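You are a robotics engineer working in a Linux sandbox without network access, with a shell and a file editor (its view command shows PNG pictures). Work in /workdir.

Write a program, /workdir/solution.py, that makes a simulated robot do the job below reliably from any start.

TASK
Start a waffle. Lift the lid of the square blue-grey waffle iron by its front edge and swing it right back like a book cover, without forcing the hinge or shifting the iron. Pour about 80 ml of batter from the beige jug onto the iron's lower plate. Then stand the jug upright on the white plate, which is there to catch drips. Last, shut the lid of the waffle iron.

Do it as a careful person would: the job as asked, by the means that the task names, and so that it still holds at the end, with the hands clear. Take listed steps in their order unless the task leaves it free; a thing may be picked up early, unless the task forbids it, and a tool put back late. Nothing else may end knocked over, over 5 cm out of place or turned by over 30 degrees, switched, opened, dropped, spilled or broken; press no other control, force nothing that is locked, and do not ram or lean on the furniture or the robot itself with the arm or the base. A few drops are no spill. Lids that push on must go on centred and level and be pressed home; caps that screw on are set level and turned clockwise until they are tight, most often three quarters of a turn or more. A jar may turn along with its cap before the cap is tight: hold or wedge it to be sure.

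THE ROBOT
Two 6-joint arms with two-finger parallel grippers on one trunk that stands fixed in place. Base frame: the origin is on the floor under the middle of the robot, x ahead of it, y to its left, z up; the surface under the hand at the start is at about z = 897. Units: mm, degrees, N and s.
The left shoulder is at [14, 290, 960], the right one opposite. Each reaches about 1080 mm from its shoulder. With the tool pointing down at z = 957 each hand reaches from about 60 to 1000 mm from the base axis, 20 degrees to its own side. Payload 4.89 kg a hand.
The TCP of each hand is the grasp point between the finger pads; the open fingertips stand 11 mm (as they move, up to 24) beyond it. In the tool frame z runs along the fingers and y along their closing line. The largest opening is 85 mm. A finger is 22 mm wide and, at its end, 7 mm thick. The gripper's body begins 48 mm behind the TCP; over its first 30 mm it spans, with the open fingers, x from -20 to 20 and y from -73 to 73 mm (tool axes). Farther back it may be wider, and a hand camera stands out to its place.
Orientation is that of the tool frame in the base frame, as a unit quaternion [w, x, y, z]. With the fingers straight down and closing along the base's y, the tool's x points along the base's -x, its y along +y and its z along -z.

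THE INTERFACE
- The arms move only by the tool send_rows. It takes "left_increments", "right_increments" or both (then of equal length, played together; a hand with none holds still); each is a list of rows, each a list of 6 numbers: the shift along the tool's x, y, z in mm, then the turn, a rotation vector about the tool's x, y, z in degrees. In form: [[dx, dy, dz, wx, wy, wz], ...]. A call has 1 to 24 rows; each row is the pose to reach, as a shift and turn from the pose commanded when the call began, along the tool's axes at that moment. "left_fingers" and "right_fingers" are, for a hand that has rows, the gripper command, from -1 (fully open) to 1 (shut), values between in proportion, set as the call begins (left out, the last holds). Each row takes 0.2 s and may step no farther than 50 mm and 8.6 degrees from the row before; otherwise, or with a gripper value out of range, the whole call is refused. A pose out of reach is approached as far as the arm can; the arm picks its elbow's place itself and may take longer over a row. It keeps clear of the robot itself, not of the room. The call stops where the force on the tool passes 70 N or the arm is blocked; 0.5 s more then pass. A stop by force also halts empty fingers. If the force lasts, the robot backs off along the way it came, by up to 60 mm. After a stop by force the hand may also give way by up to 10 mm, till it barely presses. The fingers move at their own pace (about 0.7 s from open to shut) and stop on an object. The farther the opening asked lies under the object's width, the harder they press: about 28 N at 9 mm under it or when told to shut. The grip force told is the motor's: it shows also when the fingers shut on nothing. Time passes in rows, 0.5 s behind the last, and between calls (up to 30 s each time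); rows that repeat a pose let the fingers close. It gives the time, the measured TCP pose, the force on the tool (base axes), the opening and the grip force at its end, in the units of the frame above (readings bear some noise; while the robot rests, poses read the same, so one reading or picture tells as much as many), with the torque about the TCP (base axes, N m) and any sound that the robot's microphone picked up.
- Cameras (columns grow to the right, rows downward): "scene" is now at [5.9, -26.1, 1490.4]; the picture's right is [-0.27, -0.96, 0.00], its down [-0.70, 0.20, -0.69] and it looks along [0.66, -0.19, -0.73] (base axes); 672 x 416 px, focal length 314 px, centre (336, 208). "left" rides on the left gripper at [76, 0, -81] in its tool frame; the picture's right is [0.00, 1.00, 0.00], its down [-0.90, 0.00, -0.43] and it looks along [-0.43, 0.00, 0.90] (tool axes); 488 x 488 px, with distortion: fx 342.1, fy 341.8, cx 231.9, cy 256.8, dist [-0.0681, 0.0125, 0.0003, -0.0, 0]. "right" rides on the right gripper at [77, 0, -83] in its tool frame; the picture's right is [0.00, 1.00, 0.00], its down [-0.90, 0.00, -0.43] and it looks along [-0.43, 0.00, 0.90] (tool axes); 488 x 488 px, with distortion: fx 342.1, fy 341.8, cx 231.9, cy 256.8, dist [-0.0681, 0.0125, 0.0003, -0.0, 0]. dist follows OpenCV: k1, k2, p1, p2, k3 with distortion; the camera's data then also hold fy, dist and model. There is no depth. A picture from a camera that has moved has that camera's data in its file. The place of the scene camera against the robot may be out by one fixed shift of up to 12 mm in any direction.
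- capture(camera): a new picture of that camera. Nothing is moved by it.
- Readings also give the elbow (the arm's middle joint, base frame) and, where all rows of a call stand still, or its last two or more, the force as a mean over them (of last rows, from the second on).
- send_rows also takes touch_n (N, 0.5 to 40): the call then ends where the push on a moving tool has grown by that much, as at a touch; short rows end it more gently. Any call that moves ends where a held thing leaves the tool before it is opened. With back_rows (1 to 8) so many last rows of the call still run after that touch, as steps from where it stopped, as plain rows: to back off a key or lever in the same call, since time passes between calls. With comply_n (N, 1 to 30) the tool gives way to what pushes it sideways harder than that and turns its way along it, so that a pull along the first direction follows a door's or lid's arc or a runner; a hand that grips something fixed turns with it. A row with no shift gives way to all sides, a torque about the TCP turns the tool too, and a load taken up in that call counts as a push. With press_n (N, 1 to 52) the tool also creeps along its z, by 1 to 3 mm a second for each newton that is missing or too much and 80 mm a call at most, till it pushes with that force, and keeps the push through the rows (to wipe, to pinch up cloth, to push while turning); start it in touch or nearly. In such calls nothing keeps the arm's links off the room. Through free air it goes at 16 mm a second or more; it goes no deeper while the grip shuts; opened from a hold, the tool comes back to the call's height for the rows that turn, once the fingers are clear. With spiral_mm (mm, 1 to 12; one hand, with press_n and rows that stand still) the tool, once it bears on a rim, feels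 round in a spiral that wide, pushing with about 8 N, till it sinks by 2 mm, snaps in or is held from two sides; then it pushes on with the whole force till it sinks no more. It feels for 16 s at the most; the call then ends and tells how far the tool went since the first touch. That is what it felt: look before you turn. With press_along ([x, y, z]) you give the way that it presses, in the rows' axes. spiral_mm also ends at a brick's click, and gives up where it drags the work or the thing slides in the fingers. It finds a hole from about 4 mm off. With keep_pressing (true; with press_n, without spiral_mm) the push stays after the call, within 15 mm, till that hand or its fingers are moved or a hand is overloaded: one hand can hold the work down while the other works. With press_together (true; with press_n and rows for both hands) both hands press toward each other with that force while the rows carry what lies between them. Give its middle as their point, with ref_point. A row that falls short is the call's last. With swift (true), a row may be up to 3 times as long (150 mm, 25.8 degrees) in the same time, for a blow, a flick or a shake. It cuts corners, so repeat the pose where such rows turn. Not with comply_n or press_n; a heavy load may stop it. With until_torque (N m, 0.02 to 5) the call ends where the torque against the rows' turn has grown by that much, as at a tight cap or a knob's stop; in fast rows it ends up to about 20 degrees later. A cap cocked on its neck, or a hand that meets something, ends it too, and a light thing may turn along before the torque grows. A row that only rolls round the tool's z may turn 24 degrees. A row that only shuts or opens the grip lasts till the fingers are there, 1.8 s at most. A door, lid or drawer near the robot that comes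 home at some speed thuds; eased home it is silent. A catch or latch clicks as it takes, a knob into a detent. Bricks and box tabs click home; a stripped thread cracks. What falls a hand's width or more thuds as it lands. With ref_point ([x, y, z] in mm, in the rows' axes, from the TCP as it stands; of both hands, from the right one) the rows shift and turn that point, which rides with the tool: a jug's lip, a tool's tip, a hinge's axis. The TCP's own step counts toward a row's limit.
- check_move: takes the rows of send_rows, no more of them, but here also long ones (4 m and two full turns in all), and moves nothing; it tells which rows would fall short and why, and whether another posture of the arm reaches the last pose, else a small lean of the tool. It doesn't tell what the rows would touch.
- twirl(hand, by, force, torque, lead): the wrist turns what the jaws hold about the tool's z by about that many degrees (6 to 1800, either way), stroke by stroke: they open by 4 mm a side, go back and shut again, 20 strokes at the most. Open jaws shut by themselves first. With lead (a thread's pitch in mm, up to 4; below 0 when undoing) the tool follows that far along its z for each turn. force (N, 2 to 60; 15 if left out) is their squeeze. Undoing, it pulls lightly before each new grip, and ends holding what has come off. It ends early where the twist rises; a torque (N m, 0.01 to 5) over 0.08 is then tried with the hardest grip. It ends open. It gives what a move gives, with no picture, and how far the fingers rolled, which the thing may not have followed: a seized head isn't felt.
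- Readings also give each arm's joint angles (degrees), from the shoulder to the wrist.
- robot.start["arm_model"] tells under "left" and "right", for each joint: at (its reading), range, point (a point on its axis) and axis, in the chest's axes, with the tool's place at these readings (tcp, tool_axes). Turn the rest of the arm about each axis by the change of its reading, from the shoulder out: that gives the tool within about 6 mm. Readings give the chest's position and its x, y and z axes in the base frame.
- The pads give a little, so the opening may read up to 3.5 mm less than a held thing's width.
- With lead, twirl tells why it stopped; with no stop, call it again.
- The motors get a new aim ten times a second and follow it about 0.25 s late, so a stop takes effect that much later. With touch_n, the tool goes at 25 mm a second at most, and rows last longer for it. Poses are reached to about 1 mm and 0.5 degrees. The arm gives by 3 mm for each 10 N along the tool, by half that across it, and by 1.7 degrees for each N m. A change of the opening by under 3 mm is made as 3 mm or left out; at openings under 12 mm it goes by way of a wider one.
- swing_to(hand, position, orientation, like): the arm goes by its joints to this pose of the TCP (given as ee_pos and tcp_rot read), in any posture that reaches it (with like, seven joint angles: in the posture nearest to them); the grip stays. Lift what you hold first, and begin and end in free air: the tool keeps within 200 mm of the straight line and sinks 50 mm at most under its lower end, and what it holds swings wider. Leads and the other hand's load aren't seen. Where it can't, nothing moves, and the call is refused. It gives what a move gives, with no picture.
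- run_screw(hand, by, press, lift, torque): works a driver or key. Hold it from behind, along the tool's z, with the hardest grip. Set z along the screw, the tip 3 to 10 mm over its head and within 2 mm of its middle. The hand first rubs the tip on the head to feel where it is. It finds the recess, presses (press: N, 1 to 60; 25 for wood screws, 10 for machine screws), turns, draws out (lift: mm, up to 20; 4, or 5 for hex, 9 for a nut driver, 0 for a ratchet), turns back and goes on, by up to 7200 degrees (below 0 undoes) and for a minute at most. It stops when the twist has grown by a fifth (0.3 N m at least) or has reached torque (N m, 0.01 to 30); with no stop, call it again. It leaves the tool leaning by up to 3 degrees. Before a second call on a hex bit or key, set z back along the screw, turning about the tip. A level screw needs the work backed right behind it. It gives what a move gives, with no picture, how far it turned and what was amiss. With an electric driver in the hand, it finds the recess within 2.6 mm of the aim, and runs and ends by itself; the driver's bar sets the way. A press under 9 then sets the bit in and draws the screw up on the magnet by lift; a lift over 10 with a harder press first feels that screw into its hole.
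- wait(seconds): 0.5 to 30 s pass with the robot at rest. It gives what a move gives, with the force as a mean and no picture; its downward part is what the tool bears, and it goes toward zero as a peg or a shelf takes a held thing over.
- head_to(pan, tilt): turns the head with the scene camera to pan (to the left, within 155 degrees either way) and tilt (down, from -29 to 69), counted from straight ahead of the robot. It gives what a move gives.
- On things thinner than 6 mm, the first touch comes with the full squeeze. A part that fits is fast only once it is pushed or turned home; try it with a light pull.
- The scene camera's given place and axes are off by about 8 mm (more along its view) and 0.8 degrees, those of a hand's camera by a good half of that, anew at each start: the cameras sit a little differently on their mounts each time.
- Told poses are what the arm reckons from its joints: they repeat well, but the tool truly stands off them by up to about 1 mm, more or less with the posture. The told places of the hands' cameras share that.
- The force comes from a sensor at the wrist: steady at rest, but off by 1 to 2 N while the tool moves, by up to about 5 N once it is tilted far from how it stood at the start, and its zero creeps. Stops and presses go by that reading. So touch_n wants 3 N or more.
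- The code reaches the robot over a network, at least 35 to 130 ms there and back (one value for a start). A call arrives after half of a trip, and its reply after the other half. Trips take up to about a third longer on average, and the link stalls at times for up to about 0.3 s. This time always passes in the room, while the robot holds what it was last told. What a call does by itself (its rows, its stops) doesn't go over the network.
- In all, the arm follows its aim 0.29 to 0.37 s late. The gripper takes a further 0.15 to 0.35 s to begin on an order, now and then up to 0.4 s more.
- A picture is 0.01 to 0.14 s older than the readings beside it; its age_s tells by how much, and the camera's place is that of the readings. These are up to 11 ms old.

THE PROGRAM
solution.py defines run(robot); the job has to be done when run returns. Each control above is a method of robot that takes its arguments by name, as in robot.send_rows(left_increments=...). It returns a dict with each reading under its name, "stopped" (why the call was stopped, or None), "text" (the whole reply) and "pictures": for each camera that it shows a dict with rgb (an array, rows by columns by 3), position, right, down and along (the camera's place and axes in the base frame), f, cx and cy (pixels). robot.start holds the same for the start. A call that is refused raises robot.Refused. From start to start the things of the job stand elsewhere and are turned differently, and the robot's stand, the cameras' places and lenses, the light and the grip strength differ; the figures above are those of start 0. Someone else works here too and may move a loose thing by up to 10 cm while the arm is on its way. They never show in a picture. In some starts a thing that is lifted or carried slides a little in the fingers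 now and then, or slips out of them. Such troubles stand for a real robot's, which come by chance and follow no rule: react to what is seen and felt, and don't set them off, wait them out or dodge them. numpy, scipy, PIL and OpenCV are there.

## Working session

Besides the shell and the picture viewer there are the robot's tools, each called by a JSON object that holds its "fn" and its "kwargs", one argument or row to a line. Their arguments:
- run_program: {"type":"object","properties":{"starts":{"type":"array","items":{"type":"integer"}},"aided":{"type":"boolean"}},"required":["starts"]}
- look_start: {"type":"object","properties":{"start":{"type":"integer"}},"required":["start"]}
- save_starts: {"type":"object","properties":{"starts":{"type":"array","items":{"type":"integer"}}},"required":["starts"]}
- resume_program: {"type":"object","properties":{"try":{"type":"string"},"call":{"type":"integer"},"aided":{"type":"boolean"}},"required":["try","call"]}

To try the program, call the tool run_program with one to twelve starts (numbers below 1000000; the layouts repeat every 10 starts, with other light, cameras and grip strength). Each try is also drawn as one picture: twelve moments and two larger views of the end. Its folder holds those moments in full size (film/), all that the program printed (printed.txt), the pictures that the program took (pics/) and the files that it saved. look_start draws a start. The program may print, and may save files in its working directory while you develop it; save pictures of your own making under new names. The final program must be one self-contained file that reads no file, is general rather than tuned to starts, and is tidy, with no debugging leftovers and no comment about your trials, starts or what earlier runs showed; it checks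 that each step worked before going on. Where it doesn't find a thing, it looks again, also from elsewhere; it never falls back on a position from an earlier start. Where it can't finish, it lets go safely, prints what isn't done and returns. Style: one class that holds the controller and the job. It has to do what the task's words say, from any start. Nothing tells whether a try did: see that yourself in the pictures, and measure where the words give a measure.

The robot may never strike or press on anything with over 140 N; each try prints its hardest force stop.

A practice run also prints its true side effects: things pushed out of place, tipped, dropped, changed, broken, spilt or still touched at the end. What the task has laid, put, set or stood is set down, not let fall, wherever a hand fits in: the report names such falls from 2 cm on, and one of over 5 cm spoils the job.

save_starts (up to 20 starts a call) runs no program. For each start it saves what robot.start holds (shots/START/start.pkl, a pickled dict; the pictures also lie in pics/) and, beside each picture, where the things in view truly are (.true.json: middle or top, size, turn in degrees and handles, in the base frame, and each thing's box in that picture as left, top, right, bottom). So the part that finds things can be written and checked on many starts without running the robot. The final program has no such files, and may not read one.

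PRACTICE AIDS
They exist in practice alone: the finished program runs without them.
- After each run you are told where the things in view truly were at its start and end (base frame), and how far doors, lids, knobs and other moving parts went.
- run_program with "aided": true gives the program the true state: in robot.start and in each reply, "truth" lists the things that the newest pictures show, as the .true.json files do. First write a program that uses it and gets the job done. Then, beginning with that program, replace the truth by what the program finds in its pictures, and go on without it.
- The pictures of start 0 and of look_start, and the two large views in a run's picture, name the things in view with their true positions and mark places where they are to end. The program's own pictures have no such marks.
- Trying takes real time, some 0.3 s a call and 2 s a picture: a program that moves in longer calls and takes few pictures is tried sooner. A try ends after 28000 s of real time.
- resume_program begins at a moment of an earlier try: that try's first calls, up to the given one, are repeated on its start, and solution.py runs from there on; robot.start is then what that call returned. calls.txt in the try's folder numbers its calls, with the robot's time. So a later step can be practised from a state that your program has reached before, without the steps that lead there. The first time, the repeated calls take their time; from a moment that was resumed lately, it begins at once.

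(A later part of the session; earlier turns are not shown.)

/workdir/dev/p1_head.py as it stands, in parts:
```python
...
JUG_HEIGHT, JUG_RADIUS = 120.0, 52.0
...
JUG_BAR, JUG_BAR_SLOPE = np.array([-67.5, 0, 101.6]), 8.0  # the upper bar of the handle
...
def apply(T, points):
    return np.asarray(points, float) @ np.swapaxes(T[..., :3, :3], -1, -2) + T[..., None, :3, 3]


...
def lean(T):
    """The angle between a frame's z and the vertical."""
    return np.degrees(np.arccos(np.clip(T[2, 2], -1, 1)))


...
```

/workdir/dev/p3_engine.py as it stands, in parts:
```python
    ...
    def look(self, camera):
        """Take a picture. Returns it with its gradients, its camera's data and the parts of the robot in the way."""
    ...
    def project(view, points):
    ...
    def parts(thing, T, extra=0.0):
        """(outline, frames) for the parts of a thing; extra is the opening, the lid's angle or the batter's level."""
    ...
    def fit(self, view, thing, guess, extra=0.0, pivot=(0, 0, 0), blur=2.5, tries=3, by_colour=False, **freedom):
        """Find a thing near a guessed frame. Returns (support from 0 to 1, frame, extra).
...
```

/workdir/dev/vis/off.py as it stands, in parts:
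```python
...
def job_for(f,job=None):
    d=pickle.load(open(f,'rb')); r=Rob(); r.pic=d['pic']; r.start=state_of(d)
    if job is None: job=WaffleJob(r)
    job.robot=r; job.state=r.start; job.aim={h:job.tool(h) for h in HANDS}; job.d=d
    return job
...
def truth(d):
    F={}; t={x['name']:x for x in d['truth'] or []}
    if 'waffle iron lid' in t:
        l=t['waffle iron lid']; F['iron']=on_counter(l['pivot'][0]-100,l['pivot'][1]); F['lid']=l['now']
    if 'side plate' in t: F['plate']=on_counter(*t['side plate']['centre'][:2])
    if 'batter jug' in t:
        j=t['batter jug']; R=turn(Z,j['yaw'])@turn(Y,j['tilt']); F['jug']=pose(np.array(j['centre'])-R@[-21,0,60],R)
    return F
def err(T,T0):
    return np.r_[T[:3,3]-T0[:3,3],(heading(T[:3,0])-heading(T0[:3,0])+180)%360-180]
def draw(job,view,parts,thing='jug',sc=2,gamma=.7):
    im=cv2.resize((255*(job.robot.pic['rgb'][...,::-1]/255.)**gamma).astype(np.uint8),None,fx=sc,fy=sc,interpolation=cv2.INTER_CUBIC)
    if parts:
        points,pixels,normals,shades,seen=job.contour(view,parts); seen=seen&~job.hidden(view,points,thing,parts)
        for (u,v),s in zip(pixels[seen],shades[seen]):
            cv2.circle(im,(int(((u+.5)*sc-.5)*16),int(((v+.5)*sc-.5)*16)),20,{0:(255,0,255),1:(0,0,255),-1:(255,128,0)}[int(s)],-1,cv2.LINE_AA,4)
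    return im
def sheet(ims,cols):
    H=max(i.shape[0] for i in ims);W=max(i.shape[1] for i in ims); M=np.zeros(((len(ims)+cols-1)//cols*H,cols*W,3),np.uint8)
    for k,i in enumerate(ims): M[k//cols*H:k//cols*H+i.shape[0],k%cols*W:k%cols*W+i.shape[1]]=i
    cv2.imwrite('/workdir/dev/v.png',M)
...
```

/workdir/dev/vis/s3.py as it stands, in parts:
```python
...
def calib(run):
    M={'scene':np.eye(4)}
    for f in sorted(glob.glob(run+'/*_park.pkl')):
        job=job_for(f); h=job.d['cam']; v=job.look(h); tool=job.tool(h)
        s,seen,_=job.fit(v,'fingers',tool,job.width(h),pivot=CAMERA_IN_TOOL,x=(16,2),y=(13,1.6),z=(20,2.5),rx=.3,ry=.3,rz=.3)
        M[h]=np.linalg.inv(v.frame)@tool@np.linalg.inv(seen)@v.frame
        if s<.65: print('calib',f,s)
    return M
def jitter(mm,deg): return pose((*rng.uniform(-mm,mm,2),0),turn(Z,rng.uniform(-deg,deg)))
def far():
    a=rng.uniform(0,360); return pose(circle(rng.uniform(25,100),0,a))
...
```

```bash
cd /workdir/dev/vis; cat > s5.py <<'EOF'
from off import *
from s3 import calib,jitter,far
ims=[]
def level(job,v,T):
    s,B,l=job.fit(v,'batter',T,50,pivot=JUG_HEIGHT*Z,blur=1.5,tries=5,more=(44,2),rx=(6,1),ry=(6,1))
    return s,B,l
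for run in sorted(glob.glob('/workdir/runs/011*')):
    M=calib(run)
    for f in sorted(glob.glob(run+'/*jug*.pkl')+glob.glob(run+'/*level.pkl')):
        if 'start9' in f and int(os.path.basename(f)[:2])>8: continue
        job=job_for(f); job.mount=M; F=truth(job.d)
        if 'jug' not in F: print(f,'no truth'); continue
        v=job.look(job.d['cam']); job.at={k:F[k] for k in ('iron',) if k in F}; job.lid_angle=F.get('lid',0); t=time.time()
        if 'top' in f:
            g=F['jug']@jitter(50,180); g[2,3]=897
            s0,T,_=job.fit(v,'body',g,x=(130,4),y=(130,4),z=8)
            s1,T,_=job.fit(v,'handle',T,rz=(180,1.5),blur=1.5,tries=5)
            s,T,_=job.fit(v,'jug',T,x=1,y=1,z=1,rz=1)
            sl,B,l=level(job,v,T)
            print(f[14:-4].ljust(24),np.array([s0,s1,s]),err(T,F['jug']),'level',round(sl,2),round(l,2),round(lean(B),2),round(time.time()-t,1))
        elif 'level' in f:
            g=F['jug']@jitter(5,3)
            s,T,_=job.fit(v,'jug',g,pivot=JUG_HEIGHT*Z,x=(16,2),y=(16,2),z=(8,4),rz=(8,2))
            sl,B,l=level(job,v,T)
            print(f[14:-4].ljust(24),round(s,2),err(T,F['jug']),'level',round(sl,2),round(l,2),round(lean(B),2),round(lean(F['jug']),1),round(time.time()-t,1))
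        else:
            g=F['jug']@jitter(4,4); kw=dict(pivot=JUG_BAR,x=(12,2),y=(12,3),z=1,rz=(9,3))
            s,T,_=job.fit(v,'jug',g,**kw)
            print(f[14:-4].ljust(24),round(s,2),err(T,F['jug']),'bar',(np.linalg.inv(F['jug'])@T@np.r_[JUG_BAR,1])[:3]-JUG_BAR,'false',round(max(job.fit(v,'jug',g@far(),**kw)[0] for _ in range(4)),2))
            continue
        if len(ims)<12 and ('start1/' in f or 'start5' in f or 'start3' in f):
            im=draw(job,v,job.parts('batter',B,l),'batter',4,1); c=(job.project(v,apply(B,[(0,0,l)]))[0]*4).astype(int); ims.append(im[c[1]-330:c[1]+330,c[0]-330:c[0]+330])
sheet(ims[:9],3)
EOF
python3 s5.py
```

```text
011_start1/07_jugtop     [0.76 0.35 0.61] [-0.49  0.6  -0.4  -0.63] level 0.56 33.32 0.31 0.5
011_start1/08_jugpre     0.7 [ 0.07 -0.41  0.1   0.05] bar [0.37 0.12 0.1 ] false 0.43
011_start1/09_level      0.67 [ 0.03  0.53 -0.43 -0.12] level 0.5 35.27 1.12 1.0 0.6
011_start1/11_level      0.66 [-0.25  1.29 -0.56 -0.59] level 0.5 23.98 0.7 1.0 0.7
011_start1/13_level      0.69 [-0.28 -0.23 -0.75 -0.25] level 0.51 20.38 0.49 0.0 0.7
011_start1/17_jugtop     [0.36 0.53 0.48] [ 2.11 -1.33 -7.92  1.62] level 0.79 23.6 1.11 0.5
011_start10/07_jugtop    [0.77 0.35 0.64] [ 0.69  0.35  0.75 -0.39] level 0.49 39.44 1.33 0.5
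011_start10/08_jugpre    0.53 [-1.26  0.54  0.55  0.35] bar [-0.31 -1.75  0.55] false 0.2
011_start10/09_level     0.61 [4.63 3.74 1.55 0.59] level 0.52 39.15 4.61 6.0 0.7
011_start10/11_level     0.67 [ 4.67  3.81  1.34 -0.25] level 0.57 19.3 4.71 6.0 0.6
011_start10/13_level     0.5 [ 6.78  4.58 -0.11  0.1 ] level 0.63 17.06 8.31 9.0 0.6
011_start10/17_jugtop    [0.7  0.48 0.63] [-1.04  0.5   0.07 -0.11] level 0.62 13.65 0.26 0.5
011_start3/07_jugtop     [0.65 0.46 0.61] [ 0.61 -0.4   0.16 -0.44] level 0.61 37.07 0.46 0.5
011_start3/08_jugpre     0.7 [ 0.91 -1.29  0.43  0.06] bar [1.08 1.09 0.43] false 0.7
011_start3/09_level      0.74 [-0.16 -0.18  0.41 -0.41] level 0.52 37.87 0.49 0.0 0.6
011_start3/11_level      0.79 [ 0.51  0.15  0.11 -0.02] level 0.57 23.96 0.25 0.0 0.6
011_start3/13_level      0.71 [ 2.39  1.65  0.92 -0.12] level 0.61 19.88 2.15 3.0 0.6
011_start3/17_jugtop     [0.43 0.51 0.53] [-1.22 -0.39 -7.3  -0.96] level 0.6 24.55 1.32 0.5
011_start5/07_jugtop     [0.6  0.24 0.47] [ 1.03 -0.53  0.05 -0.4 ] level 0.66 30.98 0.41 0.5
011_start5/08_jugpre     0.68 [ 1.69 -0.47 -0.2   0.01] bar [-0.78 -1.58 -0.2 ] false 0.23
011_start5/09_level      0.68 [-0.03  0.54  0.15 -0.51] level 0.46 32.8 0.19 0.0 0.8
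011_start5/11_level      0.61 [ 3.71 -2.14  1.23  0.06] level 0.54 22.33 3.57 4.0 0.7
011_start5/13_level      0.6 [ 3.07 -2.13  0.62 -0.21] level 0.57 17.88 3.63 4.0 0.7
011_start5/17_jugtop     [0.34 0.4  0.4 ] [ 1.31 -0.74 -8.55 -2.1 ] level 0.73 23.0 0.93 0.6
011_start6/07_jugtop     [0.69 0.4  0.6 ] [-0.83 -0.04 -0.22 -0.07] level 0.64 36.03 0.56 0.6
011_start6/08_jugpre     0.52 [-0.88 -0.04 -0.05 -1.24] bar [-0.85  1.63 -0.05] false 0.25
011_start6/09_level      0.62 [-0.58 -0.56 -0.44 -0.22] level 0.51 37.22 0.13 0.0 0.8
011_start6/11_level      0.66 [-2.42 -2.93  0.33 -0.2 ] level 0.62 21.65 2.45 3.0 0.8
011_start6/13_level      0.62 [-3.8  -6.4   0.16 -0.58] level 0.66 16.04 5.85 7.0 0.7
011_start6/17_jugtop     [0.42 0.45 0.49] [-2.7   0.69 -7.64  0.95] level 0.79 19.85 0.82 0.6
011_start7/07_jugtop     [0.35 0.26 0.34] [ 1.98 -0.57 -7.11  1.12] level 0.59 34.44 0.95 0.6
011_start7/08_jugpre     0.59 [-0.26  1.19  0.61 -0.25] bar [-0.46  1.42  0.61] false 0.31
011_start7/09_level      0.62 [-1.54  0.7   0.63  0.6 ] level 0.53 31.3 0.49 1.0 0.8
011_start7/11_level      0.63 [-1.86  0.36 -0.07  0.19] level 0.57 23.22 0.38 1.0 0.8
011_start7/13_level      0.62 [-1.47 -0.24  0.45  0.3 ] level 0.58 19.29 0.29 1.0 0.7
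011_start7/17_jugtop     [0.45 0.48 0.53] [ 1.24  0.26 -7.06 -0.89] level 0.57 18.84 1.51 0.6
011_start8/07_jugtop     [0.69 0.61 0.68] [ 0.44 -0.2  -0.01  0.41] level 0.59 33.58 0.41 0.6
011_start8/08_jugpre     0.7 [-0.2   0.13  0.5   0.22] bar [-0.01 -0.5   0.5 ] false 0.21
011_start8/09_level      0.74 [ 0.    1.48  0.64 -0.19] level 0.51 35.3 0.91 1.0 0.8
011_start8/11_level      0.74 [0.62 2.07 1.12 0.21] level 0.56 23.9 0.58 1.0 0.8
011_start8/13_level      0.75 [0.02 1.81 0.46 0.3 ] level 0.56 19.95 0.56 1.0 0.7
011_start8/17_jugtop     [0.41 0.5  0.49] [ 0.7  -1.47 -8.19  0.91] level 0.62 25.06 0.9 0.6
011_start9/07_jugtop     [0.8  0.38 0.66] [-0.35  0.79 -0.34  1.8 ] level 0.56 35.31 0.51 0.6
011_start9/08_jugpre     0.52 [0.28 0.73 0.84 0.06] bar [-0.74 -0.32  0.84] false 0.19
```

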